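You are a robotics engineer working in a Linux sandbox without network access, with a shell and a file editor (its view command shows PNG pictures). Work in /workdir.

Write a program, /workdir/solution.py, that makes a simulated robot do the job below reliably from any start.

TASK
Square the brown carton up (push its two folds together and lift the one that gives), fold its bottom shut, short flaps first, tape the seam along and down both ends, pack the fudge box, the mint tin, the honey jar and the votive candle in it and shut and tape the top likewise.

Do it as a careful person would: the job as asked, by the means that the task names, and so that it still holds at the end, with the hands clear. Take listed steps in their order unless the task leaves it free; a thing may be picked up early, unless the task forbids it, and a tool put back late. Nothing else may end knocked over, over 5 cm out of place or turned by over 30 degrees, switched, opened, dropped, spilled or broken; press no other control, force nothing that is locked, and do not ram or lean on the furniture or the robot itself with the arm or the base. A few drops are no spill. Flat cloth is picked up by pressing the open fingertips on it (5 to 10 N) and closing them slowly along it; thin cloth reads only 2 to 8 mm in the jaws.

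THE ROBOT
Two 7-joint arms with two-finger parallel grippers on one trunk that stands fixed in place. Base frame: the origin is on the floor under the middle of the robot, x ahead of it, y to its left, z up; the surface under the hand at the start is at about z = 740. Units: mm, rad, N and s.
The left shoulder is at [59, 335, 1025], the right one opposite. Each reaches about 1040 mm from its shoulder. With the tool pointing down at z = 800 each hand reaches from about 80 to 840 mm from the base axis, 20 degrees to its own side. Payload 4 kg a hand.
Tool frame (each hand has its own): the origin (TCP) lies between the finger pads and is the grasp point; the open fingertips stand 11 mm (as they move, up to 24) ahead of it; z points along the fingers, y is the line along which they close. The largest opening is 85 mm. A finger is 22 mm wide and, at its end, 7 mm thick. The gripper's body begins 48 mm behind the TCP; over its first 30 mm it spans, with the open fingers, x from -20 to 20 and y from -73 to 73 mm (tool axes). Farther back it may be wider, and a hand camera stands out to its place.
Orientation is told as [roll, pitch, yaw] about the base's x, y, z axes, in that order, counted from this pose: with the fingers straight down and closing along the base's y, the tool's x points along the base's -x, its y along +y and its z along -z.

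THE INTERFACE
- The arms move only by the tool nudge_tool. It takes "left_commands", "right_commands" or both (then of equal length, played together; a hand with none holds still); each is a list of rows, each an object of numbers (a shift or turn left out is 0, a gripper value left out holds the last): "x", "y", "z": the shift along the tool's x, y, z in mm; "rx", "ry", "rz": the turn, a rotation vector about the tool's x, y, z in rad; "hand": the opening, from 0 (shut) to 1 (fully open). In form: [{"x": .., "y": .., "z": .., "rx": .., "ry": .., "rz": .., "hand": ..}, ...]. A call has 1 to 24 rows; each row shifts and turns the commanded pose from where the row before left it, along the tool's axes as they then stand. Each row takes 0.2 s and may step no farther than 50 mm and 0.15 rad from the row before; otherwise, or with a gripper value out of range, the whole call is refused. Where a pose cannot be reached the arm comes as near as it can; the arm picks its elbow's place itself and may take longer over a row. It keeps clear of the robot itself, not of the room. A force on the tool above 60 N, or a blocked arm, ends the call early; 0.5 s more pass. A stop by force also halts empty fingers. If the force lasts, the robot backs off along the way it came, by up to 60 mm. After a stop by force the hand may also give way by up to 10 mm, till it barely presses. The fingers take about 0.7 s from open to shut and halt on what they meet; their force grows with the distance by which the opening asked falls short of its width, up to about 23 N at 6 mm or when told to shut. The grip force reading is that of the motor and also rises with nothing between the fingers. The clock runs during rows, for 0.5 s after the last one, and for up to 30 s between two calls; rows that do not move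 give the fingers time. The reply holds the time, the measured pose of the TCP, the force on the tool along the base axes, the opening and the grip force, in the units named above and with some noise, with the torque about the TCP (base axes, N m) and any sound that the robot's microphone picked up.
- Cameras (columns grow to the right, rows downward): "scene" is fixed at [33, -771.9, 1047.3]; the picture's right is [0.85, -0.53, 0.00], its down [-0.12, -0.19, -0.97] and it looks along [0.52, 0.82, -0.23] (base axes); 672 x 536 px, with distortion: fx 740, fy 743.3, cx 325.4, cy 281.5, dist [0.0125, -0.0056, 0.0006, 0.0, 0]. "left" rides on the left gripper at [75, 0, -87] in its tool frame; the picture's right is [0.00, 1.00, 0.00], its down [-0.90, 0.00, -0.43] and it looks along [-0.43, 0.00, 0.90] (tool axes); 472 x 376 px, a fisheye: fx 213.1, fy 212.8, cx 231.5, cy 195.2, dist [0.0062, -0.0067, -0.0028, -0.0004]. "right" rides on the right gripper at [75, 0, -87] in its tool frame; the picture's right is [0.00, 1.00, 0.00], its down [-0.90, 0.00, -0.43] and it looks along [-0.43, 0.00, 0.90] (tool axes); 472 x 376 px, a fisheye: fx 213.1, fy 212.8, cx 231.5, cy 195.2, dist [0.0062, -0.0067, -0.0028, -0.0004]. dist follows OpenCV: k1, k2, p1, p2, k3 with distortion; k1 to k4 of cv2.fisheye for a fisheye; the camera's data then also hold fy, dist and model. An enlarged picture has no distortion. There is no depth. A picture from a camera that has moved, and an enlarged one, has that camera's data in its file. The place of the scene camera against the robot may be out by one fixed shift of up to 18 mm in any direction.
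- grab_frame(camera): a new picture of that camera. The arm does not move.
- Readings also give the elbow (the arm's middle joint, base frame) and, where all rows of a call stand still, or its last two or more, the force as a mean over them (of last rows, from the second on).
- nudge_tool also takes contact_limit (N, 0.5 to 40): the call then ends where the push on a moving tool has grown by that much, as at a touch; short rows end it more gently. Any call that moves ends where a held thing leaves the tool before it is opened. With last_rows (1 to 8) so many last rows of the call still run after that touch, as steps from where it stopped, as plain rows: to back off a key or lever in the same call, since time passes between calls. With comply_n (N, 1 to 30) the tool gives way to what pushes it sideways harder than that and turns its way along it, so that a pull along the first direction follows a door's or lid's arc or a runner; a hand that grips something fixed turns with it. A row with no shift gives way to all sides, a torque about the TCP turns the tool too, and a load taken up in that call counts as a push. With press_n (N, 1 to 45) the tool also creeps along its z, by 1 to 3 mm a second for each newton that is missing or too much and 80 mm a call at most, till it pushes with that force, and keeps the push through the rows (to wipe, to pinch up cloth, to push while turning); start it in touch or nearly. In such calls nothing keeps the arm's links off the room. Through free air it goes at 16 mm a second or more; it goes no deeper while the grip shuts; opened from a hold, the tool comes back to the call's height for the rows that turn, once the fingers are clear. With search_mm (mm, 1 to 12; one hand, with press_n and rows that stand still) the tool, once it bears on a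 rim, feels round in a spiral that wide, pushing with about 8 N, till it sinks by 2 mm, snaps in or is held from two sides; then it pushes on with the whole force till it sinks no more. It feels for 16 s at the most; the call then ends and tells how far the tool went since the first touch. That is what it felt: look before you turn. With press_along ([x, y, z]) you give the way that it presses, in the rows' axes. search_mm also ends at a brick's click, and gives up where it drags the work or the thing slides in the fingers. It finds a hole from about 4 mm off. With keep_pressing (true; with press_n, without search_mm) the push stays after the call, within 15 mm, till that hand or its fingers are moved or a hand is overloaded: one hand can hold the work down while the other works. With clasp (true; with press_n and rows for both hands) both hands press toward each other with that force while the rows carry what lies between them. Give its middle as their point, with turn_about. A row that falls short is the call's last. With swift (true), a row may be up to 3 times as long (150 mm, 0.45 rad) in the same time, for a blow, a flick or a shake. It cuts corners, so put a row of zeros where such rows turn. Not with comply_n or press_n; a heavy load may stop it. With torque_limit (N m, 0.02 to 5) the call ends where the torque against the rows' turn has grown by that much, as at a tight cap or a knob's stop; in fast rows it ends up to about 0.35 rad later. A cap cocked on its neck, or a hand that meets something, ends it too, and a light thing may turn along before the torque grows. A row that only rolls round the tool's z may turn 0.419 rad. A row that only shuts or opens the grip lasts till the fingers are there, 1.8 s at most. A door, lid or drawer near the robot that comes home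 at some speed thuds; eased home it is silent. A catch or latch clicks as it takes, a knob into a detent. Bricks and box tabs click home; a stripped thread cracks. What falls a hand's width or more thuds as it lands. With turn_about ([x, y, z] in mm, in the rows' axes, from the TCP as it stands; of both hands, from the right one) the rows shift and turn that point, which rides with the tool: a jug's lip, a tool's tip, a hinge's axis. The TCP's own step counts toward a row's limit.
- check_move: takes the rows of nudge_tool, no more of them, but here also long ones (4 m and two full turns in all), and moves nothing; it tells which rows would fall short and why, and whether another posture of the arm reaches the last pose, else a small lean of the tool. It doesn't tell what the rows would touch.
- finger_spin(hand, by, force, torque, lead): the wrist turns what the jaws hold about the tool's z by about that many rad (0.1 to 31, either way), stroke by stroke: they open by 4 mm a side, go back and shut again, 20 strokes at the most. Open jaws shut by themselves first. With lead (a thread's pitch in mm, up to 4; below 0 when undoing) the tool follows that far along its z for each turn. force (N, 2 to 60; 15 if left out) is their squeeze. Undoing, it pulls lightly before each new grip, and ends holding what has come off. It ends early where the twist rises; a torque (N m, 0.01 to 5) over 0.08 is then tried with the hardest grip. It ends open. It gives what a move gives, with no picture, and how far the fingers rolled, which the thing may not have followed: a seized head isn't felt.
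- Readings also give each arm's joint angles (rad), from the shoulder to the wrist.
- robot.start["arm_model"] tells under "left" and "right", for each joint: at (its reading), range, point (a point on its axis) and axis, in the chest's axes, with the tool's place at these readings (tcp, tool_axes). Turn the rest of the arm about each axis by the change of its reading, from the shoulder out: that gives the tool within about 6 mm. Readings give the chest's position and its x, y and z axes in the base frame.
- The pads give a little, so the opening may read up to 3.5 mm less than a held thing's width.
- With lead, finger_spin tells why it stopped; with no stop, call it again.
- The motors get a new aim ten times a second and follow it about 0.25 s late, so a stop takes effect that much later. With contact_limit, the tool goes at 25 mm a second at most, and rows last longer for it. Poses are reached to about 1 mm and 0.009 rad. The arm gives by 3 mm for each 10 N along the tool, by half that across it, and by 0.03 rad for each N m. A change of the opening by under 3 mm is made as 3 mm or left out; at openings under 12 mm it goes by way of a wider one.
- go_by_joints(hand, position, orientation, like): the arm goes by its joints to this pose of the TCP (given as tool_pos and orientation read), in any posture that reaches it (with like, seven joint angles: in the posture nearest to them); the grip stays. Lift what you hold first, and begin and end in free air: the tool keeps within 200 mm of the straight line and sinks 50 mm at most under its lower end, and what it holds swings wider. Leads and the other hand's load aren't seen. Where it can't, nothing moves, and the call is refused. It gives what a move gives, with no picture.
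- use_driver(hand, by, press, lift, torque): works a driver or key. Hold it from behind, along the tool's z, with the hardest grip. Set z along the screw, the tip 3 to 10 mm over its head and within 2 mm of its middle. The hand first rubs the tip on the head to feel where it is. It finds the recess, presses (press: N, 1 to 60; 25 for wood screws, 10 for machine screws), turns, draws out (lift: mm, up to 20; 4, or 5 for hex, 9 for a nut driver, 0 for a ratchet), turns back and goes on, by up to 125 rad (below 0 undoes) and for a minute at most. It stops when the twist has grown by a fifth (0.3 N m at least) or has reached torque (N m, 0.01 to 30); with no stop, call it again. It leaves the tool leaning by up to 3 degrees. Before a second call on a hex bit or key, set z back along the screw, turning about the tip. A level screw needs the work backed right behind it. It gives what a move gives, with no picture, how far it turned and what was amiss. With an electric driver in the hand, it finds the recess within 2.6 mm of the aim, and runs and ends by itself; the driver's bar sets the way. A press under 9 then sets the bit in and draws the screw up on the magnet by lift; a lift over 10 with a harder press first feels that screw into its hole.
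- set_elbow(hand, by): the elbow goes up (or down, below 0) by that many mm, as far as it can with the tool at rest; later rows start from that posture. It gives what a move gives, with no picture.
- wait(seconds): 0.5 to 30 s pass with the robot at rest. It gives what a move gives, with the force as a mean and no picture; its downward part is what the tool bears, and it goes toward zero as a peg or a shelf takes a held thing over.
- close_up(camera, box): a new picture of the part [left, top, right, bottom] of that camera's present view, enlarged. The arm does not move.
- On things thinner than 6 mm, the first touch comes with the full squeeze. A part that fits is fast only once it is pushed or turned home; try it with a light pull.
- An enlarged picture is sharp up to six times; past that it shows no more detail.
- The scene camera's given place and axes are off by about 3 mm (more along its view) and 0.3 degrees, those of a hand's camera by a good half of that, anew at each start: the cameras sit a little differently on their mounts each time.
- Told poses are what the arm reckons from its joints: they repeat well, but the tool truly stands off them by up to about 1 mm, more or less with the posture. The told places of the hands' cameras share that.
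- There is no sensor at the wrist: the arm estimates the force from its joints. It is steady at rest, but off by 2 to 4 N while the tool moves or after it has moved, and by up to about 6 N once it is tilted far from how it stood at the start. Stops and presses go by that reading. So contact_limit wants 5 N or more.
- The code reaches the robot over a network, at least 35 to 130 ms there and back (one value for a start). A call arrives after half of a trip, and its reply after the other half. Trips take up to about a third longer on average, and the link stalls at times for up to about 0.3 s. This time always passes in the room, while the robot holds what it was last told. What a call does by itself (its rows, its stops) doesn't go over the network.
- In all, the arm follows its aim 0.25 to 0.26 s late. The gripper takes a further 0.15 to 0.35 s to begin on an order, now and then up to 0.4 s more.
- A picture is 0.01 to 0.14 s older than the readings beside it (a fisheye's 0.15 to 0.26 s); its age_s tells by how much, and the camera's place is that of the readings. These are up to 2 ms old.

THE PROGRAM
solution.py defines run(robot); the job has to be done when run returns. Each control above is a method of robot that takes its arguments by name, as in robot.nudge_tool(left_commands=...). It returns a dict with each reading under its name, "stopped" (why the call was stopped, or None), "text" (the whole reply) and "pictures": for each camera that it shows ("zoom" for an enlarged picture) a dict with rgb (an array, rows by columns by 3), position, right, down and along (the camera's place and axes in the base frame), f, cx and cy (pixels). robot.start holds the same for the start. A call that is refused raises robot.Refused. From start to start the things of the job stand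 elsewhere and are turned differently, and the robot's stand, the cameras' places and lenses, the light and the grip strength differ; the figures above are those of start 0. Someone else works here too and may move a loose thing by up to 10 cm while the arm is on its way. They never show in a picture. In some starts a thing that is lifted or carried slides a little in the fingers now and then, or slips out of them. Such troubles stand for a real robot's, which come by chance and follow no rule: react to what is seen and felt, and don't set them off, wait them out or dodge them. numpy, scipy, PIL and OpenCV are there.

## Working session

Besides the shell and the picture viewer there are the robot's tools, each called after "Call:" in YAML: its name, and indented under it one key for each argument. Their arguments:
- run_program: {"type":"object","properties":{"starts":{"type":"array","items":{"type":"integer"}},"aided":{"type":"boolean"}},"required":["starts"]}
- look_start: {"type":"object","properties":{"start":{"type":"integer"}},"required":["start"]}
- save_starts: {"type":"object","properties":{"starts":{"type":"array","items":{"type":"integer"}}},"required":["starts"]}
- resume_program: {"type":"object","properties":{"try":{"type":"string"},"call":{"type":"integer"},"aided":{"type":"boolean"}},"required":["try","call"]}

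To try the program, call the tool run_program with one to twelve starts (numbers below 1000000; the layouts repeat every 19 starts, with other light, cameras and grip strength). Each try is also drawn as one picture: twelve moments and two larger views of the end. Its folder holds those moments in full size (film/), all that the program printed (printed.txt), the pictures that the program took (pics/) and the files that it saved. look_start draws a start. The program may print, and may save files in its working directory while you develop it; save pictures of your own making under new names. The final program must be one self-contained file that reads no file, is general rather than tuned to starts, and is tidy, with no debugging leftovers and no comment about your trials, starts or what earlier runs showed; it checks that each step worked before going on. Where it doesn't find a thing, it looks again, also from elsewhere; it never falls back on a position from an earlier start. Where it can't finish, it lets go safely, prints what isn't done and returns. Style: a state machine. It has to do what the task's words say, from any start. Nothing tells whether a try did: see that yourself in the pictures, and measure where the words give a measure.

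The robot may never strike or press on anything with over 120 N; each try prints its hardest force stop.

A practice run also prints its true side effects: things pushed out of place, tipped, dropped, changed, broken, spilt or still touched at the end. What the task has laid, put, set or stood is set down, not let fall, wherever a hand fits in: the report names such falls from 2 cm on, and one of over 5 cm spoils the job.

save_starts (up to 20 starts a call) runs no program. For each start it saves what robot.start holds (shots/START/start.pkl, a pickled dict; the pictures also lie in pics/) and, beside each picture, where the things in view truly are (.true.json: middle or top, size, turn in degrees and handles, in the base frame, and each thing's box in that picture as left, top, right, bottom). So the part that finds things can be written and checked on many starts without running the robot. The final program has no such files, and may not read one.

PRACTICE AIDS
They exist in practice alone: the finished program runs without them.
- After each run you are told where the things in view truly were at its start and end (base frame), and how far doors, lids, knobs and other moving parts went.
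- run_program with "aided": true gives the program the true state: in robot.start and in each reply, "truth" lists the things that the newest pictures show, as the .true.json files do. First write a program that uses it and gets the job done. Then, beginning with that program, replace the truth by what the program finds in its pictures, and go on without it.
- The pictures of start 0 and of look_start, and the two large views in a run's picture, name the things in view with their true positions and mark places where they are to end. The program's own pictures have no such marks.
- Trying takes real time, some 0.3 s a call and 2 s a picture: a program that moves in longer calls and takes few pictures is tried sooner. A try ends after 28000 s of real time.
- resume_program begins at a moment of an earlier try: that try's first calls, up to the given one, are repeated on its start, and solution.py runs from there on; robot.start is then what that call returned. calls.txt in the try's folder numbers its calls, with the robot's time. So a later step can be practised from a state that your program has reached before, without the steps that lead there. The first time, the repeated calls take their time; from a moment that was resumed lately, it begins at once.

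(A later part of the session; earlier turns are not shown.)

```bash
cd /workdir; sed -n 1,380p src/d_job.py
```

```text
# ---------------------------------------------------------------- the job

STEPS = ("square the carton up", "fold the bottom shut", "tape the bottom", "turn the carton over",
         *("pack the " + good.name for good in GOODS), "fold the top shut", "tape the top")
SAFE_LEVEL = TABLE + 330.0
CARRY_LIFT = 200.0
MOST_SETBACKS = 3
GUN = "tape gun"


class Job:
    """The state machine: each state is a method that returns the name of the next one.

    After a setback the hands let go, and the job goes on with the state named in resume.
    """

    def __init__(self, robot):
        self.robot, self.hands = robot, Hands(robot)
        self.end = "bottom"
        self.done, self.resume = [], None
        self.carton = Place(450, -150)
        self.station = self.gun = self.gun_home = self.leaflet = self.gun_hang = self.lifted_from = None
        self.goods = {}
        self.side = 1

    def run(self):
        state, setbacks = "survey", Counter()
        while state:
            self.resume = state
            try:
                state = self.step(state)
            except (Setback, self.robot.Refused) as setback:
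                print(f"{state} ({self.end}): {setback}")
                setbacks[state, len(self.done)] += 1
                going_on = self.let_go() and setbacks[state, len(self.done)] <= MOST_SETBACKS
                state = self.resume if going_on else None
        missing = [step for step in STEPS if step not in self.done]
        print("Not done: " + ", ".join(missing) if missing else "The carton is packed and taped.")

    def step(self, state):
        return getattr(self, state)()

    def tick(self, step):
        if step not in self.done:
            self.done.append(step)

    def let_go(self):
        """Lay down what the hands hold and take them clear of everything; False if that fails."""
        hands = self.hands
        try:
            hands.wait(0.5)
            self.rise("right" if hands.load["right"] == GUN else "left")
            self.rise("left" if hands.load["right"] == GUN else "right")
            for hand, load in hands.load.items():
                if load == GUN:
                    self.return_gun()
                elif load:
                    self.put_back(hand)
        except (Setback, self.robot.Refused) as setback:
            print(f"letting go: {setback}")
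            return False
        return True

    def rise(self, hand):
        """Take a hand off the carton's side, or off what its fingers are round, and up."""
        hands = self.hands
        position, axes = hands.aim[hand] = hands.pose(hand)
        outside = self.carton.local(position)[:2]
        outside -= np.clip(outside, (-HALF_WIDTH, -HALF_LENGTH), (HALF_WIDTH, HALF_LENGTH))
        if hands.load[hand] == GUN:
            position = position - 25 * self.carton.t * (position[2] < SAFE_LEVEL - 100)
        elif hands.opening(hand) < 8 and norm(outside) > 1 and position[2] < TOP[self.end] + FLAP:
            position = position + 20 * unit(outside[0] * self.carton.n + outside[1] * self.carton.t)
        height = lack(position[2], TOP[self.end] + FLAP + (190 if hands.load[hand] == GUN else 70))
        try:
            hands.go(**{hand: [(position, axes), (position + Z * height, axes)]}, step=30)
        except OutOfReach:
            hands.go(**{hand: [hands.eased(hand, (position + Z * height, axes))]}, step=30)

    # ------------------------------------------------------------ looking

    def surroundings(self, without=None):
        """The convex parts of what stands about the carton."""
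        parts = [(block(2000, 2000, 0, TABLE - 30), "table")]
        parts += leaflet_shape(*self.leaflet.values) if self.leaflet else []
        parts += gun_shape(*self.gun.values) if GUN not in self.hands.load.values() else []
        for good in GOODS:
            if good.name in self.goods and good != without:
                parts += good_shape(good)(*self.goods[good.name].values)
        return parts

    def parked(self, hand):
        y = float(np.clip(self.carton.y + SIDE[hand] * 360, -620, 620))
        return vec(380, y, SAFE_LEVEL), frame(-Z, X), FULL_OPENING

    def aside(self, hand):
        """Where a hand is well away from the carton."""
        return vec(330, SIDE[hand] * 560, SAFE_LEVEL + 30), frame(-Z, X), FULL_OPENING

    def look_down(self, point, distance):
        """A picture from over the point, with the left hand parked."""
        hands = self.hands
        poses = {"left": [self.parked("left")], "right": [hands.eased("right", above(point, distance))]}
        hands.go(**poses)
        for hand in filter(hands.twisted, HANDS):
            hands.go(**{hand: [self.aside(hand)]})
            with suppress(self.robot.Refused):
                hands.untwist(hand)
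            hands.go(**poses)
        views = hands.look("right")
        hands.true_up()
        return views

    def overviews(self):
        """Pairs of pictures of the whole table, from one place after another."""
        for shift in (20 * X, -70 * X - 60 * Y, 80 * X + 60 * Y):
            centre = vec(np.clip(self.carton.x, 380, 520), np.clip(self.carton.y, -330, -60), TABLE) + shift
            self.hands.go([above(centre + 380 * Y, 470)], [above(centre - 40 * Y, 470)])
            yield self.hands.look(*HANDS)

    def locate(self, form):
        """Find the carton in that form from above; gives the fit's further values."""
        for distance, shift in ((210, 0 * X), (300, -40 * X), (330, 50 * X - 60 * Y)):
            top = self.carton.at(0, 0, form.level) + shift
            result = find_carton(self.look_down(top, distance), form, self.carton, 170)
            if result:
                self.carton = carton_place(result)
                if norm(self.carton.foot[:2] - top[:2]) < 70:
                    return result.values[3:]
        raise Setback(f"the carton is not seen {form.name}")

    def glance(self, form):
        """With both hands at the carton, see that it is still where they expect it."""
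        result = settle(self.hands.look(*HANDS), form.shape, self.carton, form.extra, least=0.4)
        if not result or not self.carton.close_to(Place(*result.values[:3]), 13, 5):
            raise Setback("the carton is not where the hands expect it")
        self.hands.true_up()

    def survey(self):
        """Find everything from above and choose where the carton is to stand."""
        hands = self.hands
        views = []
        if not hands.table:
            views = [hands.view(hand, self.robot.start["pictures"][hand]) for hand in HANDS]
            flat = find_carton(views, FLAT, self.carton, 350)
            self.carton = carton_place(flat) if flat else self.carton
        for fresh in self.overviews():
            views += fresh
            flat = find_carton(fresh[1:], FLAT, self.carton, 350)
            self.carton = carton_place(flat) if flat else self.carton
            self.gun = find_gun(fresh, self.carton, 600) or self.gun
            self.leaflet = find_leaflet(views, Place(700, self.carton.y), 300)
            for good in GOODS:
                place = find_good(fresh, good, Place(470, self.carton.y + 250), 380)
                self.goods.update({good.name: place} if place else {})
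            if flat and self.gun and len(self.goods) == len(GOODS):
                self.side = slot_side(fresh[1:], self.carton)
                self.station = self.choose_station(views)
                return "square_up"
        raise Setback("the carton, the tape gun or one of the goods is not found")

    def reassess(self):
        """See how far the carton has been erected, and go on from there."""
        forms = {"survey": FLAT, "stand_up": TUBE, "fold_short": open_form("bottom")}
        for shift in (0 * X, -60 * X, 50 * X - 60 * Y):
            views = self.look_down(self.carton.at(0, 0, TABLE) + shift, 480)
            fits = {state: find_carton(views, form, self.carton, 200) for state, form in forms.items()}
            if any(fits.values()):
                state = max(filter(fits.get, fits), key=lambda name: fits[name].support)
                self.carton = carton_place(fits[state])
                return state
        raise Setback("the carton is neither flat nor squared up")

    def choose_station(self, views):
        """The place with the most room for the carton and the hands, well within reach."""
        grid = level_grid((450, -200), 300, 330, TABLE, 5)
        bare = np.max([view.sample("table", grid) * view.sample("seen", grid) for view in views], axis=0)
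        inside = np.all(np.abs(self.carton.local(grid)[..., :2]) < (HALF_TUBE + 8, FLAT_HALF_LENGTH + 8), axis=-1)
        taken = grid[cv2.blur(np.maximum(bare, inside).astype(np.float32), (3, 3)) < 0.4]
        goods = np.array([place.foot for place in self.goods.values()])
        gun = self.gun.world([GUN_ROLL, GUN_GRIP, GUN_ROLLER])
        leaflet = self.leaflet.world(slab((0,), range(-210, 211, 30), (0,))) if self.leaflet else None

        def cost(place):
            def gap(points, half_n=HALF_WIDTH):
                return np.linalg.norm(np.maximum(np.abs(place.local(points)[:, :2]) - (half_n, HALF_LENGTH), 0), axis=1)
            total = ((place.x - 440) / 10) ** 2 + ((place.y + 200) / 12) ** 2
            total += 5 * (gap(taken, HALF_TUBE) < 6).sum()
            total += (lack(gap(goods), 90) ** 2).sum() / 4 + (lack(gap(gun), (115, 110, 60)) ** 2).sum() / 4
            return total + (0 if leaflet is None else lack(gap(leaflet).min(), 105) ** 2 / 6)
        return min((Place(x, y) for x in range(370, 521, 10) for y in range(-330, -99, 10)), key=cost)

    # ------------------------------------------------------------ erecting

    def fold_fingers(self, stance, lifted, backed, lift_lean=4.0, back_lean=0.0):
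        """Both hands' waypoints with the fingers' inner edges at two points (along, height).

        The stance is how far beyond the folds' middle the fingers are, and how far they pitch.
        """
        carton, (offset, pitch), pair = self.carton, stance, []
        along = carton.t * self.side
        for (v, z), lean, outward in ((lifted, lift_lean, along), (backed, back_lean, -along)):
            axes = turn(carton.n * self.side, -lean) @ turn(carton.t, pitch) @ frame(-Z, outward)
            edge = carton.at(offset, 0, TABLE + z + 5 * sin(abs(pitch))) + along * v
            pair.append(tip_at(edge + axes[:, 0] * 11, axes))
        return pair[::self.side]

    def beside_folds(self, stance, height):
        return self.fold_fingers(stance, (FLAT_HALF_LENGTH + 7, height), (-FLAT_HALF_LENGTH - 7, height))

    def bending_fingers(self, stance, bend):
        """The fingers at the folds of the carton as it opens."""
        short = bend.opened - bend.rolled
        lifted = vec(bend.hinge, BOARD) + 220 * vec(cos(bend.rolled), sin(bend.rolled))
        backed = vec(bend.hinge, BOARD) + 150 * vec(-cos(short), sin(short))
        across = unit(backed - lifted) * bend.squeeze
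        lifted += across + BOARD * vec(max(sin(bend.rolled), sin(min(short, 90))), -1)
        lifted[1] = max(lifted[1], 1.5 + 11 * sin(bend.lift_lean))
        slope = max(bend.back_lean, short - 90)
        backed -= across + BOARD * vec(sin(short), cos(short)) + bend.overlap * vec(sin(slope), cos(slope))
        return self.fold_fingers(stance, lifted, backed, bend.lift_lean, bend.back_lean)

    def choose_stance(self):
        """The stance at the flat carton's folds with room for both hands, within their reach."""
        things = Obstacles(self.surroundings())

        def cost(stance):
            pairs = [self.beside_folds(stance, 10)]
            pairs += [self.bending_fingers(stance, Bend(*row)) for row in OPENING[2::3] + EASING[-2:]]
            strain = sum(self.hands.arms[hand].strain(way) for hand, way in zip(HANDS, zip(*pairs)))
            room = min(things.room(*pose) for pose in pairs[0])
            return lack(room, 6) + strain + abs(stance[0]) / 20 + abs(stance[1]) / 3
        return min(product(range(-40, 41, 10), range(-12, 13, 4)), key=cost)

    def square_up(self):
        """Push the folds together, lift the one that gives and bend the carton past square."""
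        hands, fold, self.resume = self.hands, FLAT_HALF_LENGTH, "survey"
        for _ in range(4):
            stance = self.choose_stance()
            hands.both([self.beside_folds(stance, 90)])
            result = settle(hands.look(*HANDS), flat_shape, self.carton, least=0.4)
            if not result:
                raise Setback("the flat carton is not where it was")
            before, self.carton = self.carton, carton_place(result)
            if self.carton.close_to(before, 12, 4):
                break
        hands.both([self.beside_folds(stance, z) for z in (70, 18)], step=25)
        self.glance(FLAT)
        self.resume = "reassess"
        hands.both([self.fold_fingers(stance, (fold + gap, z), (-fold - gap, 1)) for gap, z in
                    ((7, 1.5), (-4, 1.5), (-8, 16.5), (-14, 16.5))], step=5)
        self.check_squeeze()
        for rows, step in ((LIFTING, 8), (OPENING, 13)):
            hands.both([self.bending_fingers(stance, Bend(*row)) for row in rows], step=step)
        hands.wait(3)
        hands.both([self.bending_fingers(stance, Bend(*row)) for row in EASING], step=18)
        lifter, backer = HANDS[::self.side]
        along = self.carton.t * self.side
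        hands.go(**{lifter: [hands.shifted(lifter, along * v + Z * z) for v, z in ((10, 0), (25, 30), (50, 240))],
                    backer: [hands.shifted(backer, -along * v + Z * z) for v, z in ((10, 0), (20, 30), (40, 130))]})
        self.carton = Place(*self.carton.at(0, 7 * self.side, 0)[:2], self.carton.yaw)
        return "stand_up"

    def check_squeeze(self):
        if min(SIDE[hand] * self.hands.force(hand) @ self.carton.t for hand in HANDS) < 4:
            raise Setback("the hands do not feel the carton between them")

    def squeeze(self, pair_at):
        """Close the clasp on the carton's end walls and check that it bears."""
        self.hands.true_up()
        self.hands.both([pair_at(4), pair_at(-6)], step=9)
        self.check_squeeze()

    def carry(self, level, slant):
        """Lift the carton between both hands, at that level, and set it down at its station."""
        hands, start = self.hands, self.carton

        def pair_at(gap, share=0.0, lift=0.0):
            place = start.towards(self.station, share)
            return clasp(place.at(0, 0, level + lift), place.t, gap, place.n, slant)
        hands.both([pair_at(45, 0, 130), pair_at(25)])
        self.glance(TUBE)
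        self.squeeze(pair_at)
        hands.both([pair_at(-6, share, 65) for share in (0, 0.5, 1)] + [pair_at(-6, 1, 10)], step=20, spin=3.5)
        hands.both([pair_at(-6, 1, -2), pair_at(8, 1, -1)], step=6)
        self.carton = self.station
        hands.both([pair_at(25, 1), pair_at(45, 1, 130)])

    def stand_up(self):
        """Stand the squared carton at its station with its bottom flaps up."""
        hands, self.resume = self.hands, "reassess"
        height, = self.locate(TUBE)
        if height < 2 * HALF_WIDTH - 15:
            raise Setback("the carton has not stayed square")
        self.tick("square the carton up")
        if not self.carton.close_to(self.station, 25, 5):
            self.carry(TUBE.level - 28, 55)
            self.locate(TUBE)
        start = self.carton

        def pair_at(gap, angle=0.0, lift=0.0):
            place = start.towards(self.station, angle / 90)
            rotation = turn(place.t, angle)
            centre = place.at(0, 0, TABLE + HALF_WIDTH * cos(angle) + HALF_TUBE * sin(angle) + lift)
            return clasp(centre + rotation @ (38 * Z - 32 * place.n), place.t, gap,
                         rotation @ (place.n * cos(50) + Z * sin(50)), 12)
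        hands.both([pair_at(50, 0, 120), pair_at(30)])
        self.glance(TUBE)
        self.squeeze(pair_at)
        hands.both([pair_at(-6, angle, 22) for angle in np.linspace(0, 90, 13)], step=25)
        hands.both([pair_at(-6, 90, -1), pair_at(5, 90)], step=8)
        self.carton = self.station
        hands.both([pair_at(35, 90), pair_at(60, 90, 130)], step=30)
        return "fold_short"

    def turn_over(self):
        """Turn the carton over between both hands, so that its open top is up."""
        self.locate(roof_form("bottom", 90.0))
        hands, start = self.hands, self.carton

        def pair_at(gap, z, angle=0.0, slant=22.0):
            place, pair = start.towards(self.station, angle / 180), []
            for position, axes, opening in clasp(place.at(0, 0, TABLE + z), place.t, gap, place.n, slant):
                pair.append((position, frame(axes[:, 2], turn(place.t, angle) @ place.n), opening))
            return pair
        hands.both([pair_at(70, 220), pair_at(30, 92)])
        self.glance(roof_form("bottom", 90.0))
        self.squeeze(lambda gap: pair_at(gap, 92))
        hands.both([pair_at(-6, 140), pair_at(-6, 185, 0, 0)], step=15, spin=4.6)
        hands.both([pair_at(-6, 185, angle, 0) for angle in (45, 90, 135, 180)])
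        hands.both([pair_at(-6, 130, 180), pair_at(-6, 100, 180)], step=15, spin=4.6)
        hands.both([pair_at(-6, 86, 180)], step=5)
        self.carton, self.end, self.resume = self.station, "top", "check_open"
        hands.both([pair_at(8, 88, 180), pair_at(35, 95, 180)], step=12)
        hands.both([pair_at(70, 260, 180)])
        return "check_open"

    def check_open(self):
        self.locate(open_form("top"))
        self.tick("turn the carton over")
        return "pack"

    # ------------------------------------------------------------ folding

    def flap_finger(self, hinge, inward, axes, angle, radius, clear):
        """The waypoint with a shut finger's edge on the outside of a flap that stands at the angle."""
        point = (hinge + radius * (Z * cos(angle) + inward * sin(angle))
                 + (BOARD + clear) * (Z * sin(angle) - inward * cos(angle)))
        return tip_at(point + axes[:, 0] * 10 * np.clip((80 - angle) / 12, -1, 1), axes)

    def fold_short(self):
        """Bend both short flaps far inwards, so that they spring back no higher than level."""
        hands = self.hands
        self.locate(open_form(self.end))
        carton = self.carton

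        def pair_at(angle, clear=0.0, lift=0.0):
            return [raised(self.flap_finger(
                carton.at(0, side * (HALF_LENGTH - BOARD), TOP[self.end] - 2 * BOARD), -side * carton.t,
                frame(-Z - side * carton.t * 0.2 * min(1, angle / 60), side * carton.t), angle, 52, clear), lift)
                for side in (1, -1)]
        hands.both([pair_at(0, 40, 70)])
        self.glance(open_form(self.end))
        hands.both([pair_at(0, 10)])
        hands.both([pair_at(angle) for angle in np.linspace(0, 156, 14)], step=14)
        hands.wait(8)
        hands.both([pair_at(angle) for angle in (140, 120, 105, 90, 70)] + [pair_at(70, 0, 130)])
        return "fold_long"

    def fold_long(self):
        """Fold both long flaps down over the short ones; they spring back to a roof."""
        hands = self.hands
        self.locate(roof_form(self.end, 0.0))
        carton = self.carton

        def pair_at(angle, clear=0.0, lift=0.0):
            return [raised(self.flap_finger(
                carton.at(side * (HALF_WIDTH - BOARD), side * 16, TOP[self.end] - BOARD), -side * carton.n,
                frame(turn(carton.t, side * 10 * min(1, angle / 45)) @ turn(carton.n, -side * 30) @ -Z, side * carton.n),
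                angle, 56, clear), lift + BOARD * sin(angle)) for side in (1, -1)]
```

```bash
cd /workdir; sed -n 380,720p src/d_job.py
```

```text
                angle, 56, clear), lift + BOARD * sin(angle)) for side in (1, -1)]
        hands.both([pair_at(0, 25, 70)])
        self.glance(roof_form(self.end, 0.0))
        hands.both([pair_at(0, 10)])
        hands.both([pair_at(angle) for angle in np.linspace(0, 97, 10)], step=12)
        hands.wait(4)
        hands.both([pair_at(angle) for angle in (80, 65, 50, 35)] + [pair_at(35, 20, 90)])
        if min(self.locate(roof_form(self.end, 50.0))) < 35:
            raise Setback("a long flap has not stayed folded")
        self.tick(f"fold the {self.end} shut")
        return "tape"

    # ------------------------------------------------------------ taping

    def gun_grasp(self, swing=0.0, lift=0.0):
        """The pose that holds the gun's handle, lifted about the roller by the angle of swing."""
        grip = self.gun.world(GUN_GRIP) + Z * (GUN_LEVEL + lift)
        return grip + 220 * (self.gun.n * (1 - cos(swing)) + Z * sin(swing)), frame(-Z, -self.gun.n)

    def gun_carried(self):
        return self.hands.eased("right", (vec(480, self.carton.y - 330, TABLE + 400), frame(-Z, X)))

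    def over_gun(self, lift):
        return self.hands.eased("right", (*self.gun_grasp(0, lift), 55))

    def seek_gun(self):
        """Look for the gun all over the table."""
        for views in self.overviews():
            place = find_gun(views, self.carton, 650)
            if place:
                self.gun = place
                return "tape"
        raise Setback("the tape gun is not found")

    def take_gun(self):
        hands = self.hands
        for _ in range(4):
            hands.go([self.parked("left")], [self.over_gun(300), self.over_gun(160)])
            before, place = self.gun, find_gun(hands.look("right"), self.gun, 220)
            if not place:
                self.resume = "seek_gun"
                raise Setback("the tape gun is not where it was")
            self.gun = place
            if place.close_to(before, 20, 8):
                break
        hands.true_up()
        for lift in (50, 0):
            if not hands.go(right=[self.gun_grasp(0, lift)], touch=10):
                raise Setback("the fingers met something beside the gun's handle")
            result = settle(hands.look("right"), gun_shape, self.gun, least=0.4)
            if not result or not self.gun.close_to(Place(*result.values), 11, 4):
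                raise Setback("the tape gun has been moved")
        hands.grip("right", 0)
        if not 15 < hands.opening("right") < 28:
            hands.grip("right", 55)
            raise Setback("the fingers did not shut on the gun's handle")
        hands.load["right"], self.gun_home = GUN, self.gun_home or self.gun
        hands.go(right=[self.gun_grasp(0, 150)], step=15)
        hands.go(right=[hands.eased("right", self.gun_grasp(0, 360))])

    def tip_gun(self):
        """With the left hand, tip the gun in the right one till its handle rests on the palm."""
        hands, grip = self.hands, vec(470, self.carton.y - 140, TABLE + 430)

        def finger(droop, clear=0.0):
            ahead, up = Y * cos(droop) - Z * sin(droop), Y * sin(droop) + Z * cos(droop)
            return tip_at(grip + 127 * ahead + (17 + clear) * up - 15 * X, frame(-Y - Z, X))
        hands.go(right=[(grip, frame(-Z, -Y))], spin=7)
        hands.go([raised(hands.aim["left"], 190), finger(0, 60), finger(0, 10)])
        hands.go([finger(droop) for droop in np.linspace(0, GUN_HANG[3], 6)], step=12)
        hands.go([finger(GUN_HANG[3], 120)])
        hands.go(right=[self.gun_carried()], spin=7)

    def return_gun(self):
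        hands, self.gun = self.hands, self.gun_home
        hands.go(right=[self.gun_carried(), hands.eased("right", self.gun_grasp(42, 210)), self.gun_grasp(42, 28)],
                 spin=7)
        hands.go(right=[self.gun_grasp(swing) for swing in (40, 30, 20, 10, 0)], step=15)
        hands.load["right"] = self.gun_home = None
        hands.grip("right", 55)
        hands.go(right=[self.gun_grasp(0, 80), self.over_gun(300)])

    def roller_at(self, along, height, pitch):
        """The right hand's waypoint with the gun's roller there, from the middle of the seam."""
        carton, hang = self.carton, gun_axes(self.gun_hang[3])
        axes = turn(carton.n, pitch) @ np.column_stack([-Z, -carton.t, -carton.n]) @ hang.T
        return carton.at(0, along, TOP[self.end] + height) - axes @ (self.gun_hang[:3] + hang @ GUN_ROLLER), axes

    def measure_gun(self):
        """See with the left camera how the gun hangs in the right hand."""
        hands, carton = self.hands, self.carton
        self.gun_hang = vec(*GUN_HANG)
        pose = self.roller_at(-250, TABLE + 130 - TOP[self.end], 0)
        middle = carton.at(0, -200, TABLE + 250)
        for rise in (40, 28):
            back = carton.t * cos(rise) + Z * sin(rise)
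            hands.go([(middle + back * 200 - carton.n * CAMERA_OUT, frame(-back, carton.n), FULL_OPENING)],
                     [raised(pose, 60), pose], spin=7)
            result = fit(hands.look("left"), held_gun_shape(*hands.pose("right")), GUN_HANG, (15, 1, 15, 8),
                         (25, 18, 12, 8, 5, 4, 3))
            if result.support > 0.4 and np.all(np.abs(result.values - GUN_HANG) < (25, 5, 25, 12)):
                self.gun_hang = result.values
                hands.true_up()
                return
        raise Setback("the gun is not seen in the hand")

    def holding_flaps(self, along, height, opening):
        """The left hand's waypoint with a finger on either side of the seam."""
        carton = self.carton
        return tip_at(carton.at(0, along, TOP[self.end] + height),
                      frame(-Z * cos(20) - carton.t * sin(20), -carton.t), opening)

    def bracing(self, height):
        """The left hand's waypoint on the far flap, out of the way of the gun."""
        carton, things, poses = self.carton, Obstacles(self.surroundings()), []
        for azimuth in (45, 40, 35, 30, 25):
            axes = frame(-(carton.t * cos(azimuth) + carton.n * sin(azimuth)) * cos(33) - Z * sin(33), Z)
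            poses.append(tip_at(carton.at(55, 55, TOP[self.end] - 13) + axes[:, 0] * 10, axes))
        best = min(poses, key=lambda pose: lack(things.room(*pose), 10)
                   + self.hands.arms["left"].strain([pose]))
        return raised(best, height + 13)

    def lay_tape(self):
        """Roll the tape up the right end, along the seam and down the left end, and cut it."""
        hands, carton, edge = self.hands, self.carton, HALF_LENGTH
        deeper = np.zeros(3)

        def roll(rows, **options):
            hands.go(right=[(position + deeper, axes) for position, axes in (self.roller_at(*row) for row in rows)],
                     **options)

        def bear(row, way, force):
            for _ in range(3):
                missing = force + hands.force("right") @ way
                if -7 < missing < 2:
                    break
                deeper[:] += way * np.clip(missing, -1, 4)
                roll([row], step=5)
        hands.go([self.holding_flaps(30, 150, 75), self.holding_flaps(0, 85, 75)],
                 [self.roller_at(-200, 40, 30), self.roller_at(-160, -40, 56)], spin=7)
        hands.true_up()
        hands.go([self.holding_flaps(0, height, opening) for height, opening in (
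            (50, 75), (42, 62), (42, 62), (28, 62), (28, 44), (28, 44), (28, 44), (12, 44),
            (12, 26), (12, 26), (12, 26), (-10, 26))], step=8)
        hands.sounds.clear()
        roll([(-134, -40, 56)], step=20)
        roll([(-118, -40, 56)], step=5)
        bear((-118, -40, 56), carton.t, 7)
        roll([(-118, -4, 56)], step=8)
        if not hands.heard("rip"):
            raise Setback("the tape has not taken on the end wall")
        deeper[:] /= 2
        roll([(-120, 6, 52), (-119, 12, 44), (-110, 12, 34), (-100, 8, 28), (-90, 6, 25)], step=12, spin=5.7)
        deeper[:] = 0
        bear((-90, 6, 25), -Z, 6)
        roll([(-60, 6, 20)], step=12)
        hands.go([self.holding_flaps(0, 25, 40), self.holding_flaps(50, 60, 40), self.bracing(60), self.bracing(10)])
        hands.go([self.bracing(-13)], step=6)
        roll([(0, 6, 15), (50, 7, 10), (80, 8, 5), (105, 9, -10)], step=14)
        roll([(113, 10, -25)] + [(edge + 12 * sin(a), 12 * cos(a), pitch)
                                 for a, pitch in ((30, -35), (60, -42), (90, -48))], step=15, spin=5.7)
        roll([(116, -8, -50), (112, -14, -50), (110, -24, -50)], step=6)
        bear((110, -24, -50), -carton.t, 8)
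        roll([(110, -50, -50)], step=6)
        hands.sounds.clear()
        roll([(120, -50, -46), (126, -50, -36), (134, -50, -26)], step=10, spin=4.6)
        roll([(170, -30, -26)], step=15)
        roll([(170, 60, -10), (-100, 120, 10)])
        hands.go([self.bracing(60)])
        self.resume = "check_tape"
        if not hands.heard("snap"):
            raise Setback("the tape was not heard to part")

    def tape(self):
        """Tape the seam with the gun and lay the gun back where it was."""
        self.take_gun()
        self.tip_gun()
        self.measure_gun()
        self.lay_tape()
        self.return_gun()
        return "check_tape"

    def check_tape(self):
        """See that the tape lies along the whole seam and down both ends."""
        hands, level = self.hands, TOP[self.end]
        self.locate(roof_form(self.end, 90.0))
        carton = self.carton
        parts = {"seam": (hands.look("right")[0], np.arange(-100, 101, 5), (level,))}
        hands.both([[above(carton.at(0, SIDE[hand] * 270, level), 170) for hand in HANDS]])
        for hand, view in zip(HANDS, hands.look(*HANDS)):
            parts[hand + " end"] = view, (SIDE[hand] * HALF_LENGTH,), level - np.arange(12, 33, 4)
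        for name, (view, ts, zs) in parts.items():
            if taped_share(view, carton, ts, zs) < 0.85:
                self.resume = "tape"
                raise Setback(f"the tape does not lie on the {name}")
        self.tick(f"tape the {self.end}")
        return "turn_over" if self.end == "bottom" else "finish"

    # ------------------------------------------------------------ packing

    def grip_height(self, good):
        """How high over a good's foot the TCP holds it."""
        return max(good.height - 28, 4) + (4 if good.length else 0) + finger_length(good.width)

    def leaning(self, good, camera):
        """The hand's axes at a good: it leans to the camera's side or away, as it will in the carton."""
        return frame(-Z * cos(good.lean) + np.sign(good.slot[1]) * camera * sin(good.lean), camera)

    def pick_pose(self, good, yaw):
        return self.goods[good.name].at(0, 0, TABLE + self.grip_height(good)), self.leaning(good, heading(yaw))

    def place_pose(self, good, lift):
        """The pose with the good that high over its slot; higher up it is over the carton's middle."""
        carton, (across, along), share = self.carton, good.slot, np.clip((170 - lift) / 120, 0, 1)
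        tilt = good.tilt * share
        height = 1.5 * BOARD + lift + self.grip_height(good) * cos(tilt) + good.width / 2 * sin(abs(tilt))
        return (carton.at(across * share, along, TABLE + height),
                turn(carton.t, -tilt) @ self.leaning(good, -np.sign(along) * carton.t))

    def choose_grasp(self, good):
        """The hand and the yaw with the most room about the good, within that arm's reach."""
        things = Obstacles(self.surroundings(good) + open_shape("top")(*self.carton.values))
        place, inside = self.goods[good.name], [self.place_pose(good, lift) for lift in (50, CARRY_LIFT)]

        def cost(grasp):
            arm, pose = self.hands.arms[grasp[0]], self.pick_pose(good, grasp[1])
            room = min(things.room(*raised(pose, z), good.width + 22) for z in (0, 40, 80, 120))
            strain = arm.strain([pose, raised(pose, CARRY_LIFT), *inside])
            roll = abs(arm.roll(*pose) - arm.middle_roll)
            return lack(room, 15) + 2 * strain + roll / 25 + lack(150, roll) / 3 - SIDE[grasp[0]]
        return min(product(HANDS, (place.yaw, place.yaw + 180) if good.length else range(0, 360, 15)), key=cost)

    def approach(self, good):
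        """Bring a hand over the good till it is seen where it is expected; gives the hand and its yaw."""
        hands = self.hands
        for _ in range(4):
            hand, yaw = self.choose_grasp(good)
            other, pose = HANDS[hand == "left"], (*self.pick_pose(good, yaw), FULL_OPENING)
            hands.both([[hands.shifted(h, Z * lack(hands.aim[h][0][2], TABLE + CARRY_LIFT + 20)) for h in HANDS]])
            hands.go(**{other: [self.aside(other)]})
            hands.go(**{hand: [raised(pose, CARRY_LIFT), raised(pose, 100)]})
            before = self.goods.pop(good.name)
            place = find_good(hands.look(hand), good, before, 170)
            if not place:
                raise Setback(f"the {good.name} is not where it was")
            self.goods[good.name] = place
            if place.close_to(before, 15, 15 if good.length else 90):
                return hand, yaw + wrap(place.yaw - yaw, 180) if good.length else yaw
        raise Setback(f"the {good.name} is not seen twice in one place")

    def pick(self, good):
        """Take the good from the table; gives the hand that holds it."""
        hands, (hand, yaw) = self.hands, self.approach(good)
        place = self.goods[good.name]
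        pose = self.lifted_from = self.pick_pose(good, yaw)
        hands.true_up()
        for lift in (45, 0):
            if not hands.go(**{hand: [(*raised(pose, lift), good.width + 22)]}, touch=10):
                raise Setback(f"the fingers met something at the {good.name}")
            result = settle(hands.look(hand), good_shape(good), place, least=0.4)
            if not result or not place.close_to(Place(*result.values), 10, 8 if good.length else 90):
                raise Setback(f"the {good.name} has been moved")
        hands.grip(hand, 0)
        if abs(hands.opening(hand) - good.width) > 5:
            hands.grip(hand, good.width + 22)
            raise Setback(f"the fingers did not shut on the {good.name}")
        hands.load[hand] = good.name
        hands.go(**{hand: [raised(pose, 40), raised(pose, CARRY_LIFT)]}, step=35)
        return hand

    def put_back(self, hand):
        """Set a good down where it was taken from."""
        hands, pose = self.hands, self.lifted_from
        hands.go(**{hand: [raised(pose, CARRY_LIFT), raised(pose, 70)]})
        hands.go(**{hand: [pose]}, touch=9)
        hands.load[hand] = None
        hands.grip(hand, hands.opening(hand) + 22)
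        hands.go(**{hand: [raised(pose, CARRY_LIFT)]})

    def see_into_carton(self, hand):
        """A picture from over the open carton, which also tells where that stands."""
        views = self.hands.look(hand)
        result = find_carton(views, open_form("top"), self.carton, 150)
        if not result:
            raise Setback("the open carton is not seen")
        self.carton = carton_place(result)
        self.hands.true_up()
        return views

    def next_good(self):
        return next((good for good in GOODS if "pack the " + good.name not in self.done), None)

    def seek_good(self):
        """Look for the next good all over the table, and then in the carton."""
        good = self.next_good()
        for views in self.overviews():
            place = find_good(views, good, Place(470, self.carton.y + 150), 500)
            if place:
                self.goods[good.name] = place
                return "pack"
        self.locate(open_form("top"))
        if not lies_inside(self.hands.look("right")[0], good, self.carton):
            raise Setback(f"the {good.name} is not found")
        self.tick("pack the " + good.name)
        return "pack"

    def pack(self):
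        """Put the next good into the carton."""
        hands, good = self.hands, self.next_good()
        if not good:
            return "fold_short"
        if good.name not in self.goods:
            return "seek_good"
        hand = self.pick(good)
        hands.go(**{hand: [self.place_pose(good, CARRY_LIFT)]}, step=40)
        self.see_into_carton(hand)
        way = [self.place_pose(good, lift) for lift in (CARRY_LIFT, 170, 50, 1)]
        hands.go(**{hand: way[:1]})
        if not hands.go(**{hand: way[1:]}, touch=9) and hands.aim[hand][0][2] > way[-1][0][2] + 12:
            raise Setback(f"the {good.name} met something on its way into the carton")
        hands.load[hand] = None
        del self.goods[good.name]
        hands.grip(hand, good.width + 8)
        hands.go(**{hand: way[-2::-1]}, step=30)
        if not lies_inside(self.see_into_carton(hand)[0], good, self.carton):
            raise Setback(f"the {good.name} is not seen in the carton")
        self.tick("pack the " + good.name)
        return "pack"

    def finish(self):
        self.hands.both([[self.parked(hand) for hand in HANDS]])
        return None


def run(robot):
    Job(robot).run()
```

```bash
cd /workdir; cat dev/b.py; cat dev/dbg.py; cat dev/lg.py; cat dev/t4.py; cat dev/layouts.py
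```

```text
import sys,base64,glob
# b.py [stop=state:end] [from=run:start:call] [final]
o=dict(a.split('=') if '=' in a else (a,1) for a in sys.argv[1:])
src=''.join(open(f).read() for f in sorted(glob.glob('/workdir/src/*.py')))
if 'final' not in o:
    blob,call=None,0
    if 'from' in o:
        r,k,c=o['from'].split(':'); call=int(c); f=glob.glob('/workdir/runs/%03d_start%s/ck_%03d_*.pkl'%(int(r),k,call))[-1]; print('resume',f.split('/')[-2:],call)
        blob=base64.b64encode(open(f,'rb').read()).decode()
    src+='\nBLOB=%r\nCALL=%d\nSTOP=%r\nDRAW=True\nTRUTH=True\n'%(blob,call,o.get('stop'))+open('/workdir/dev/dbg.py').read()
    if 'x' in o: src+=open('/workdir/dev/'+o['x']).read()
open('/workdir/solution.py','w').write(src); compile(src,'solution.py','exec')

# ======== development harness (not part of the solution)
import pickle, base64, traceback
np.set_printoptions(precision=1, suppress=True, linewidth=200)
_F=[]
def log(*a):
    if not _F: _F.append(open('log.txt','w'))
    print(*a,file=_F[0],flush=True)
class _Spy:
    def __init__(s,r): s.r=r; s.start=r.start; s.Refused=r.Refused; s.n=CALL; s.last=r.start; s.job=None; s.P={}; s.K=set()
    def __getattr__(s,name):
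        def f(**kw):
            s.n+=1; r=getattr(s.r,name)(**kw); s.last=r
            if name=='check_move': pass
            elif name!='grab_frame': s.line(name,r,kw)
            else: s.seen(r,kw['camera'])
            return r
        return f
    def things(s,r):
        t=r.get('truth') or []; t=t['things'] if isinstance(t,dict) else t
        return {x['name'].replace('brown carton ','').replace(' flap',''):x for x in t}
    def carton(s,T):
        c=T.get('brown carton')
        if not c: return ''
        out=''
        if 'left wall' in T and 'right wall' in T:
            m=(np.array(T['left wall']['centre'])+T['right wall']['centre'])/2; out='C(%.0f %.0f %.0f)'%tuple(m)
        out+=' y%d t%d '%(c['yaw']+90,c['tilt'])
        e=s.job.end[0]
        return out+' '.join('%s=%d'%(''.join(w[0] for w in n.split()),x['now']) for n,x in sorted(T.items()) if 'now' in x and (n=='right wall' or n.split()[1][0]==e and abs(x['now'])>=1))
    def line(s,name,r,kw):
        fr=[f for f in traceback.extract_stack() if f.name in vars(Job) and f.name not in('run','step')]
        H=s.job.hands; out=''
        for n,x in s.things(r).items():
            if n in('fudge box','mint tin','honey jar','votive candle','green tape gun','leaflet'):
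                c=np.array(x['centre'],float); o=s.P.get(n); held=[h for h in HANDS if H.load[h] and H.load[h] in n]
                if held:
                    p,R=np.array(r[held[0]+'_tool_pos']),Rotation.from_euler('xyz',r[held[0]+'_orientation']).as_matrix()@np.diag([-1.,1,-1]); c=R.T@(c-p); key=n+' held'; o=s.P.get(key); s.P.pop(n,None)
                    if o is None or norm(c-o)>3: log('    HELD',n,c,'tilt',x.get('tilt')); s.P[key]=c
                else:
                    s.P.pop(n+' held',None)
                    if o is None and c[2]<800 and n in s.K or o is not None and norm(c-o)>3: log('    MOVED' if o is not None else '    LAID',n,o,c,'yaw',x.get('yaw'),'tilt',x.get('tilt'))
                    if o is None or norm(c-o)>3: s.P[n]=c
                    s.K.add(n)
        for h in HANDS:
            if h+'_commands' in kw:
                out+=' %s F[%.0f %.0f %.0f] e[%.0f %.0f %.0f] g%.0f q[%s]'%(h[0].upper(),*(np.array(r[h+'_ft_force'])-H.zero[h]),*(np.array(r[h+'_tool_pos'])-H.aim[h][0]),r[h+'_width'],' '.join('%.1f'%v for v in r[h+'_joint angles']))
        txt=[l for l in r['text'].split('\n') if not l.startswith(('time_s','left_','right_','chest','left joints','right joints','stops so far'))]
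        if out or txt: log(' #%d t%.0f %s:%d'%(s.n,r['time_s'],fr[-1].name if fr else '',fr[-1].lineno if fr else 0),out,s.carton(s.things(r)) if TRUTH else '',*['\n    TXT '+t[:300] for t in txt])
    def seen(s,r,cam): s.T=s.things(r); log(' #%d pic %s'%(s.n,cam),s.carton(s.T))
_fit=fit
def fit(views,shape,values,*a,**k):
    r=_fit(views,shape,values,*a,**k); nm=shape.__qualname__.split('.')[0]
    log('   fit',nm,r.values,'s%.2f'%r.support,'d',r.doubt)
    if DRAW:
        for v in views:
            im=(v.picture['rgb']*(0.6+0.4*v.layers['seen'][...,None])).astype(np.uint8); im=cv2.resize(im,None,fx=1.5,fy=1.5); ps=shape(*r.values)
            for (pts,_),(i,j,sh,n) in zip(ps,silhouette(v,ps)):
                for u,w in v.project(pts[i]*(1-sh)+pts[j]*sh): cv2.circle(im,(int((u+.5)*1.5),int((w+.5)*1.5)),0,(255,0,255),1)
            _N[0]+=1; cv2.imwrite('fit_%03d_%s.jpg'%(_N[0],nm),im[...,::-1])
    return r
_N=[0]
_look=Hands.look
def _lk(self,*hs):
    V=_look(self,*hs)
    for h,v in zip(hs,V): pickle.dump((dict(v.picture),self.table[h],*self.pose(h),self.opening(h),{x:self.pose(x) for x in HANDS},getattr(self.robot,'T',None)),open('v_%03d_%s.pkl'%(self.robot.n,h),'wb'))
    return V
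Hands.look=_lk
def run(robot):
    spy=_Spy(robot); job=spy.job=Job(spy)
    first=[None]
    if BLOB:
        d=pickle.loads(base64.b64decode(BLOB)); first[0]=d.pop('_state'); h=d.pop('_hands')
        dec=lambda v:Place(*v[1]) if isinstance(v,tuple) and v and isinstance(v[0],str) and v[0]=='P' else {k:dec(x) for k,x in v.items()} if isinstance(v,dict) else v
        job.__dict__.update(dec(d)); job.hands.table=h['table']; job.hands.load=h['load']
    step=job.step
    def st(state):
        if first[0]: state,first[0]=first[0],None
        enc=lambda v:('P',v.values) if isinstance(v,Place) else {k:enc(x) for k,x in v.items()} if isinstance(v,dict) else v
        d=enc({k:v for k,v in job.__dict__.items() if k not in('robot','hands','step')}); d['_state']=state; d['_hands']=dict(table=job.hands.table,load=job.hands.load)
        pickle.dump(d,open('ck_%03d_%s.pkl'%(spy.n,state),'wb'))
        log('STATE',state,job.end,'call',spy.n,'carton',np.array(job.carton.values),'station',job.station and np.array(job.station.values))
        if STOP==state+':'+job.end: return None
        try: return step(state)
        except Exception as e: log('SETBACK',repr(e)); raise
    job.step=st
    job.run()

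_ts=taped_share
def taped_share(*a):
    r=_ts(*a); log('   taped %.2f'%r); return r

_ci=colour_inside
def colour_inside(*a):
    r=_ci(*a); log('   inside %.2f'%r); return r
_legs=Hands.legs
def _lg(self,hand,way):
    L=_legs(self,hand,way)
    for l in L:
        if abs(l.twist)>181: log('   LONG',hand,'%.0f'%l.twist)
    return L
Hands.legs=_lg
_ut=Hands.untwist
def _u(self,hand): log('   UNTWIST',hand,self.reading[hand+'_joint angles']); _ut(self,hand)
Hands.untwist=_u
import sys,re,glob
# lg.py run start [from_call to_call] : full lines in range; otherwise brief
r,k=sys.argv[1:3]; f=glob.glob('/workdir/runs/%03d_start%s/log.txt'%(int(r),k))[0]
a,b=(int(sys.argv[3]),int(sys.argv[4])) if len(sys.argv)>4 else (None,None)
n=0
for l in open(f):
    m=re.match(r' #(\d+)',l)
    if m: n=int(m.group(1))
    l=l.rstrip()
    if a is not None:
        if a<=n<=b:
            if 'q' not in sys.argv: l=re.sub(r' q\[[^\]]*\]','',l)
            print(l[:230])
    elif re.match(r'STATE|SETBACK|\s+(MOVED|HELD|LAID|taped|inside|UNTWIST)',l) or 'TXT' in l and 'heard: rip' not in l and 'heard: snap' not in l: print('#%d'%n,re.sub(r' station.*','',l)[:200])
import pickle,glob,sys,json,time
exec(''.join(open(f).read() for f in sorted(glob.glob('/workdir/src/*.py'))))
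sys.path.insert(0,'/workdir/dev'); from layouts import things
np.set_printoptions(precision=0,suppress=True,linewidth=200)
class R: Refused=KeyError
class V:
    def sample(s,c,g): return np.ones(g.shape[:2],np.float32)
for k in range(19):
    r=R(); r.start=pickle.load(open('/workdir/shots/%d/start.pkl'%k,'rb')); j=Job(r); T=things(k)
    c=T['brown carton']; a=c['yaw']; m=np.array(c['centre'][:2])+75*heading(a)[:2]; j.carton=Place(*m,a+90)
    g=T.get('green tape gun'); j.gun=Place(*g['centre'][:2],g['yaw']) if g else Place(m[0]+40,m[1]-350,0)
    l=T.get('leaflet'); j.leaflet=Place(*(np.array(l['centre'][:2])-96*heading(l['yaw']+90)[:2]),l['yaw']+90) if l else None
    for G in GOODS: j.goods[G.name]=Place(*T[G.name]['centre'][:2],T[G.name]['yaw'])
    t=time.time(); j.station=j.choose_station([V()]); t1=time.time()-t; t=time.time(); st=j.choose_stance(); t2=time.time()-t
    P=[j.beside_folds(st,10)]+[j.bending_fingers(st,Bend(*x)) for x in OPENING+EASING]
    d=[[norm(j.hands.arms[h].wrist(*p[i])) for p in P] for i,h in enumerate(HANDS)]
    out='%d st%s stance%s room%.0f L%.0f-%.0f R%.0f-%.0f |'%(k,np.array(j.station.values[:2]),st,min(Obstacles(j.surroundings()).room(*p) for p in P[0]),min(d[0]),max(d[0]),min(d[1]),max(d[1]))
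    j.carton=j.station; t=time.time()
    for G in GOODS:
        h,y=j.choose_grasp(G); A=j.hands.arms[h]; p=j.pick_pose(G,y); O=Obstacles(j.surroundings(G)+open_shape('top')(*j.carton.values))
        out+=' %s r%.0f d%.0f/%.0f q%.0f/%.0f;'%(h[0],min(O.room(*raised(p,z),G.width+22) for z in(0,40,80,120)),norm(A.wrist(*raised(p,200))),max(norm(A.wrist(*j.place_pose(G,z))) for z in(50,200)),A.roll(*p),A.roll(*j.place_pose(G,1)))
        del j.goods[G.name]
    print(out,'%.1f %.1f %.1f'%(t1,t2,time.time()-t))
print([j.hands.arms[h].roll_sense for h in HANDS],j.hands.arms['left'].shoulder)
import json,glob,numpy as np
def things(k):
    T={}
    for f in glob.glob('/workdir/shots/%d/pics/*.true.json'%k):
        d=json.load(open(f)); d=d['things'] if isinstance(d,dict) else d
        for x in d: T[x['name']]=x
    return T
if __name__=='__main__':
    import cv2
    W=[]
    for k in range(19):
        T=things(k); im=np.full((330,390,3),255,np.uint8); sc=0.25
        P=lambda p:(int(195-(p[1]+100)*sc),int(320-p[0]*sc))
        def box(c,L,Wd,yaw,col):
            a=np.radians(yaw); e=np.array([np.cos(a),np.sin(a)]); f=np.array([-e[1],e[0]]); c=np.array(c[:2])
            cv2.polylines(im,[np.array([P(c+e*L/2*i+f*Wd/2*j) for i,j in((1,1),(1,-1),(-1,-1),(-1,1))])],True,col,1)
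        for n,x in T.items():
            if n=='brown carton':
                a=np.radians(x['yaw']); box(np.array(x['centre'][:2])+75*np.array([np.cos(a),np.sin(a)]),370,251,x['yaw'],(0,80,160))
                cv2.line(im,P((x['centre'][0]-180,600)),P((x['centre'][0]-180,-800)),(200,200,200),1)
            elif 'brown carton' not in n and 'size' in x:
                box(x['centre'],x['size'][0],x['size'][1],x['yaw'],(0,140,0) if 'gun' in n else (200,0,0) if 'leaf' in n else (0,0,200) if n.split()[0] in('fudge','mint','honey','votive') else (0,0,0))
        box((430,-170),157,227,0,(255,0,255))
        for y in(335,-335): cv2.circle(im,P((59,y)),10,(0,0,0),1)
        cv2.putText(im,str(k),(5,20),0,.6,(0,0,0)); W.append(im[60:])
        cv2.putText(W[-1],str(k),(5,20),0,.6,(0,0,0))
        print(k,{n.replace('brown ','').replace('green tape ',''):(x['centre'][:2],x['yaw']) for n,x in T.items() if n in('brown carton','green tape gun','leaflet')})
    W.append(W[0]*0+255)
    cv2.imwrite('/workdir/pics/m.png',np.vstack([np.hstack(W[i:i+4]) for i in range(0,20,4)]))
```

```bash
cd /workdir; python3 dev/lg.py 52 1 | head -40; python3 dev/lg.py 52 1 18 40 q | head -70
```

```text
#0 STATE survey bottom call 0 carton [ 450. -150.    0.]
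#4 STATE square_up bottom call 4 carton [ 355.5 -134.6  -24.1]
#19 STATE stand_up bottom call 19 carton [ 360.6 -124.4  -23.2]
#23     TXT right hand out of reach, approached as far as the arm can: row 9 (row 9: joint 4 at its end (1 is at the shoulder); short by 12.0 mm and 0.0 rad)
#23 SETBACK OutOfReach('right hand out of reach, approached as far as the arm can: row 9 (row 9: joint 4 at its end (1 is at the shoulder); short by 12.0 mm and 0.0 rad)')
#26 STATE reassess bottom call 26 carton [ 355.4 -122.1  -23.3]
#28    UNTWIST right [-1.679, 0.665, -1.785, 1.552, 0.653, 1.717, -0.052]
#32 STATE stand_up bottom call 32 carton [ 358.9 -123.4  -23.5]
#34    UNTWIST right [-1.719, 0.564, -1.672, 1.557, 0.555, 1.639, 0.066]
#39     TXT right hand out of reach, approached as far as the arm can: row 9 (row 9: joint 4 at its end (1 is at the shoulder); short by 29.0 mm and 0.0 rad)
#39 SETBACK OutOfReach('right hand out of reach, approached as far as the arm can: row 9 (row 9: joint 4 at its end (1 is at the shoulder); short by 29.0 mm and 0.0 rad)')
#42 STATE reassess bottom call 42 carton [ 355.5 -122.1  -23.3]
#45 STATE stand_up bottom call 45 carton [ 359.4 -123.2  -23.5]
#49     TXT right hand out of reach, approached as far as the arm can: row 9 (row 9: joint 4 at its end (1 is at the shoulder); short by 21.0 mm and 0.0 rad)
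#49 SETBACK OutOfReach('right hand out of reach, approached as far as the arm can: row 9 (row 9: joint 4 at its end (1 is at the shoulder); short by 21.0 mm and 0.0 rad)')
#52 STATE reassess bottom call 52 carton [ 355.4 -121.9  -23.3]
#55 STATE stand_up bottom call 55 carton [ 359.3 -122.5  -23.5]
#59     TXT right hand out of reach, approached as far as the arm can: row 9 (row 9: joint 4 at its end (1 is at the shoulder); short by 17.0 mm and 0.0 rad)
#59 SETBACK OutOfReach('right hand out of reach, approached as far as the arm can: row 9 (row 9: joint 4 at its end (1 is at the shoulder); short by 17.0 mm and 0.0 rad)')
 #18 t40 square_up:1044  L F[0 -0 1] e[0 -1 -1] g0 q[0.0 1.1 -0.7 1.6 0.2 0.9 -1.8] R F[-1 1 -0] e[1 1 0] g0 q[0.4 0.4 -0.1 2.0 0.1 1.2 -2.5] C(362 -122 819) y-24 t0 rw=87
 #19 t42 square_up:1047  L F[1 0 -2] e[-0 0 -0] g0 q[-0.1 0.7 -0.9 1.3 0.1 1.5 -1.8] R F[0 0 -1] e[1 0 -0] g0 q[0.3 0.2 -0.0 1.8 0.1 1.5 -2.4] C(362 -122 819) y-24 t0 rw=87
STATE stand_up bottom call 19 carton [ 360.6 -124.4  -23.2] station [ 440. -200.    0.]
 #20 t46 look_down:892  L F[-0 -1 -1] e[-0 -0 -1] g85 q[-0.8 0.3 -1.5 1.7 0.3 1.4 -0.7] R F[-1 -0 -0] e[1 0 -0] g85 q[0.4 0.0 -0.3 1.9 0.0 1.2 -0.8] C(362 -122 819) y-24 t0 rw=87
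 #22 pic right C(362 -122 819) y-24 t0 rw=87
   fit tube_shape [ 355.4 -122.1  -23.3  152.4] s0.83 d [0.4 0.2 0.2 0.4]
 #23 t54 carry:1069  L F[2 1 4] e[-0 0 -0] g0 q[-0.4 1.0 -1.3 1.8 0.5 0.8 -0.5] R F[-0 2 2] e[1 -2 12] g0 q[-1.6 0.8 -1.7 2.5 0.5 0.5 -0.8] C(362 -122 819) y-24 t0 rw=87
    TXT right hand out of reach, approached as far as the arm can: row 9 (row 9: joint 4 at its end (1 is at the shoulder); short by 12.0 mm and 0.0 rad)
SETBACK OutOfReach('right hand out of reach, approached as far as the arm can: row 9 (row 9: joint 4 at its end (1 is at the shoulder); short by 12.0 mm and 0.0 rad)')
 #25 t58 rise:864  L F[1 0 0] e[-1 1 0] g0 q[-0.4 0.8 -1.5 1.5 0.3 1.2 -0.5] C(362 -122 819) y-24 t0 rw=87
 #26 t60 rise:864  R F[-1 2 0] e[-1 -0 -0] g0 q[-1.9 0.8 -2.2 2.2 0.2 1.1 -0.8] C(362 -122 819) y-24 t0 rw=87
STATE reassess bottom call 26 carton [ 355.4 -122.1  -23.3] station [ 440. -200.    0.]
 #27 t62 look_down:892  L F[1 1 2] e[0 -1 -0] g85 q[-0.8 0.4 -1.5 1.7 0.4 1.4 -0.7] R F[0 1 0] e[0 -1 -0] g85 q[-1.6 0.0 -2.3 1.6 0.0 1.6 -0.7] C(362 -122 819) y-24 t0 rw=87
 #28 t66 look_down:894  R F[1 1 0] e[-1 -0 0] g85 q[-1.7 0.7 -1.8 1.6 0.7 1.7 -0.1] C(362 -122 819) y-24 t0 rw=87
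   UNTWIST right [-1.679, 0.665, -1.785, 1.552, 0.653, 1.717, -0.052]
 #30 t69 look_down:897  L F[2 1 1] e[0 -1 -0] g85 q[-0.8 0.4 -1.5 1.7 0.4 1.4 -0.7] R F[-0 2 -1] e[-0 -1 0] g85 q[-1.6 0.0 -2.3 1.6 0.0 1.6 -0.7] C(362 -122 819) y-24 t0 rw=87
 #32 pic right C(362 -122 819) y-24 t0 rw=87
   fit flat_shape [ 345.6 -138.3  -23.6] s0.26 d [1.1 0.5 0.2]
   fit flat_shape [ 345.2 -156.3   66.5] s0.69 d [0.2 0.2 0.1]
   fit tube_shape [ 358.9 -123.4  -23.5  155.1] s0.92 d [0.3 0.3 0.2 0.6]
   fit open_shape [363.8 -98.9 -13.6  -1.5] s0.21 d [0.7 1.  0.5 1.2]
   fit open_shape [ 378.7 -132.5   66.3    0. ] s0.80 d [0.3 0.3 0.3 0.5]
STATE stand_up bottom call 32 carton [ 358.9 -123.4  -23.5] station [ 440. -200.    0.]
 #33 t73 look_down:892  L F[1 -0 -0] e[-1 1 -0] g85 q[-0.9 0.4 -1.5 1.7 0.4 1.4 -0.7] R F[1 0 2] e[1 2 -0] g85 q[-1.6 -0.1 -2.2 1.9 -0.1 1.2 -0.6] C(362 -122 819) y-24 t0 rw=87
 #34 t76 look_down:894  R F[1 -0 1] e[-2 0 -2] g85 q[-1.7 0.6 -1.7 1.6 0.6 1.6 0.1] C(362 -122 819) y-24 t0 rw=87
   UNTWIST right [-1.719, 0.564, -1.672, 1.557, 0.555, 1.639, 0.066]
 #36 t85 look_down:897  L F[-0 -2 0] e[-0 1 -0] g85 q[-0.8 0.4 -1.5 1.7 0.4 1.4 -0.7] R F[-0 1 -0] e[2 -1 3] g85 q[-0.1 0.1 -0.9 1.9 0.1 1.2 -0.8] C(362 -122 819) y-24 t0 rw=87
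 #38 pic right C(362 -122 819) y-24 t0 rw=87
   fit tube_shape [ 355.5 -122.1  -23.3  152.2] s0.83 d [0.4 0.2 0.2 0.4]
 #39 t90 carry:1069  L F[-1 1 0] e[-0 -0 -0] g0 q[-0.4 1.0 -1.3 1.8 0.5 0.8 -0.5] R F[0 -0 1] e[-2 -4 28] g0 q[-0.8 0.1 -0.2 2.5 -0.8 0.8 0.8] C(362 -122 819) y-24 t0 rw=87
    TXT right hand out of reach, approached as far as the arm can: row 9 (row 9: joint 4 at its end (1 is at the shoulder); short by 29.0 mm and 0.0 rad)
SETBACK OutOfReach('right hand out of reach, approached as far as the arm can: row 9 (row 9: joint 4 at its end (1 is at the shoulder); short by 29.0 mm and 0.0 rad)')
```

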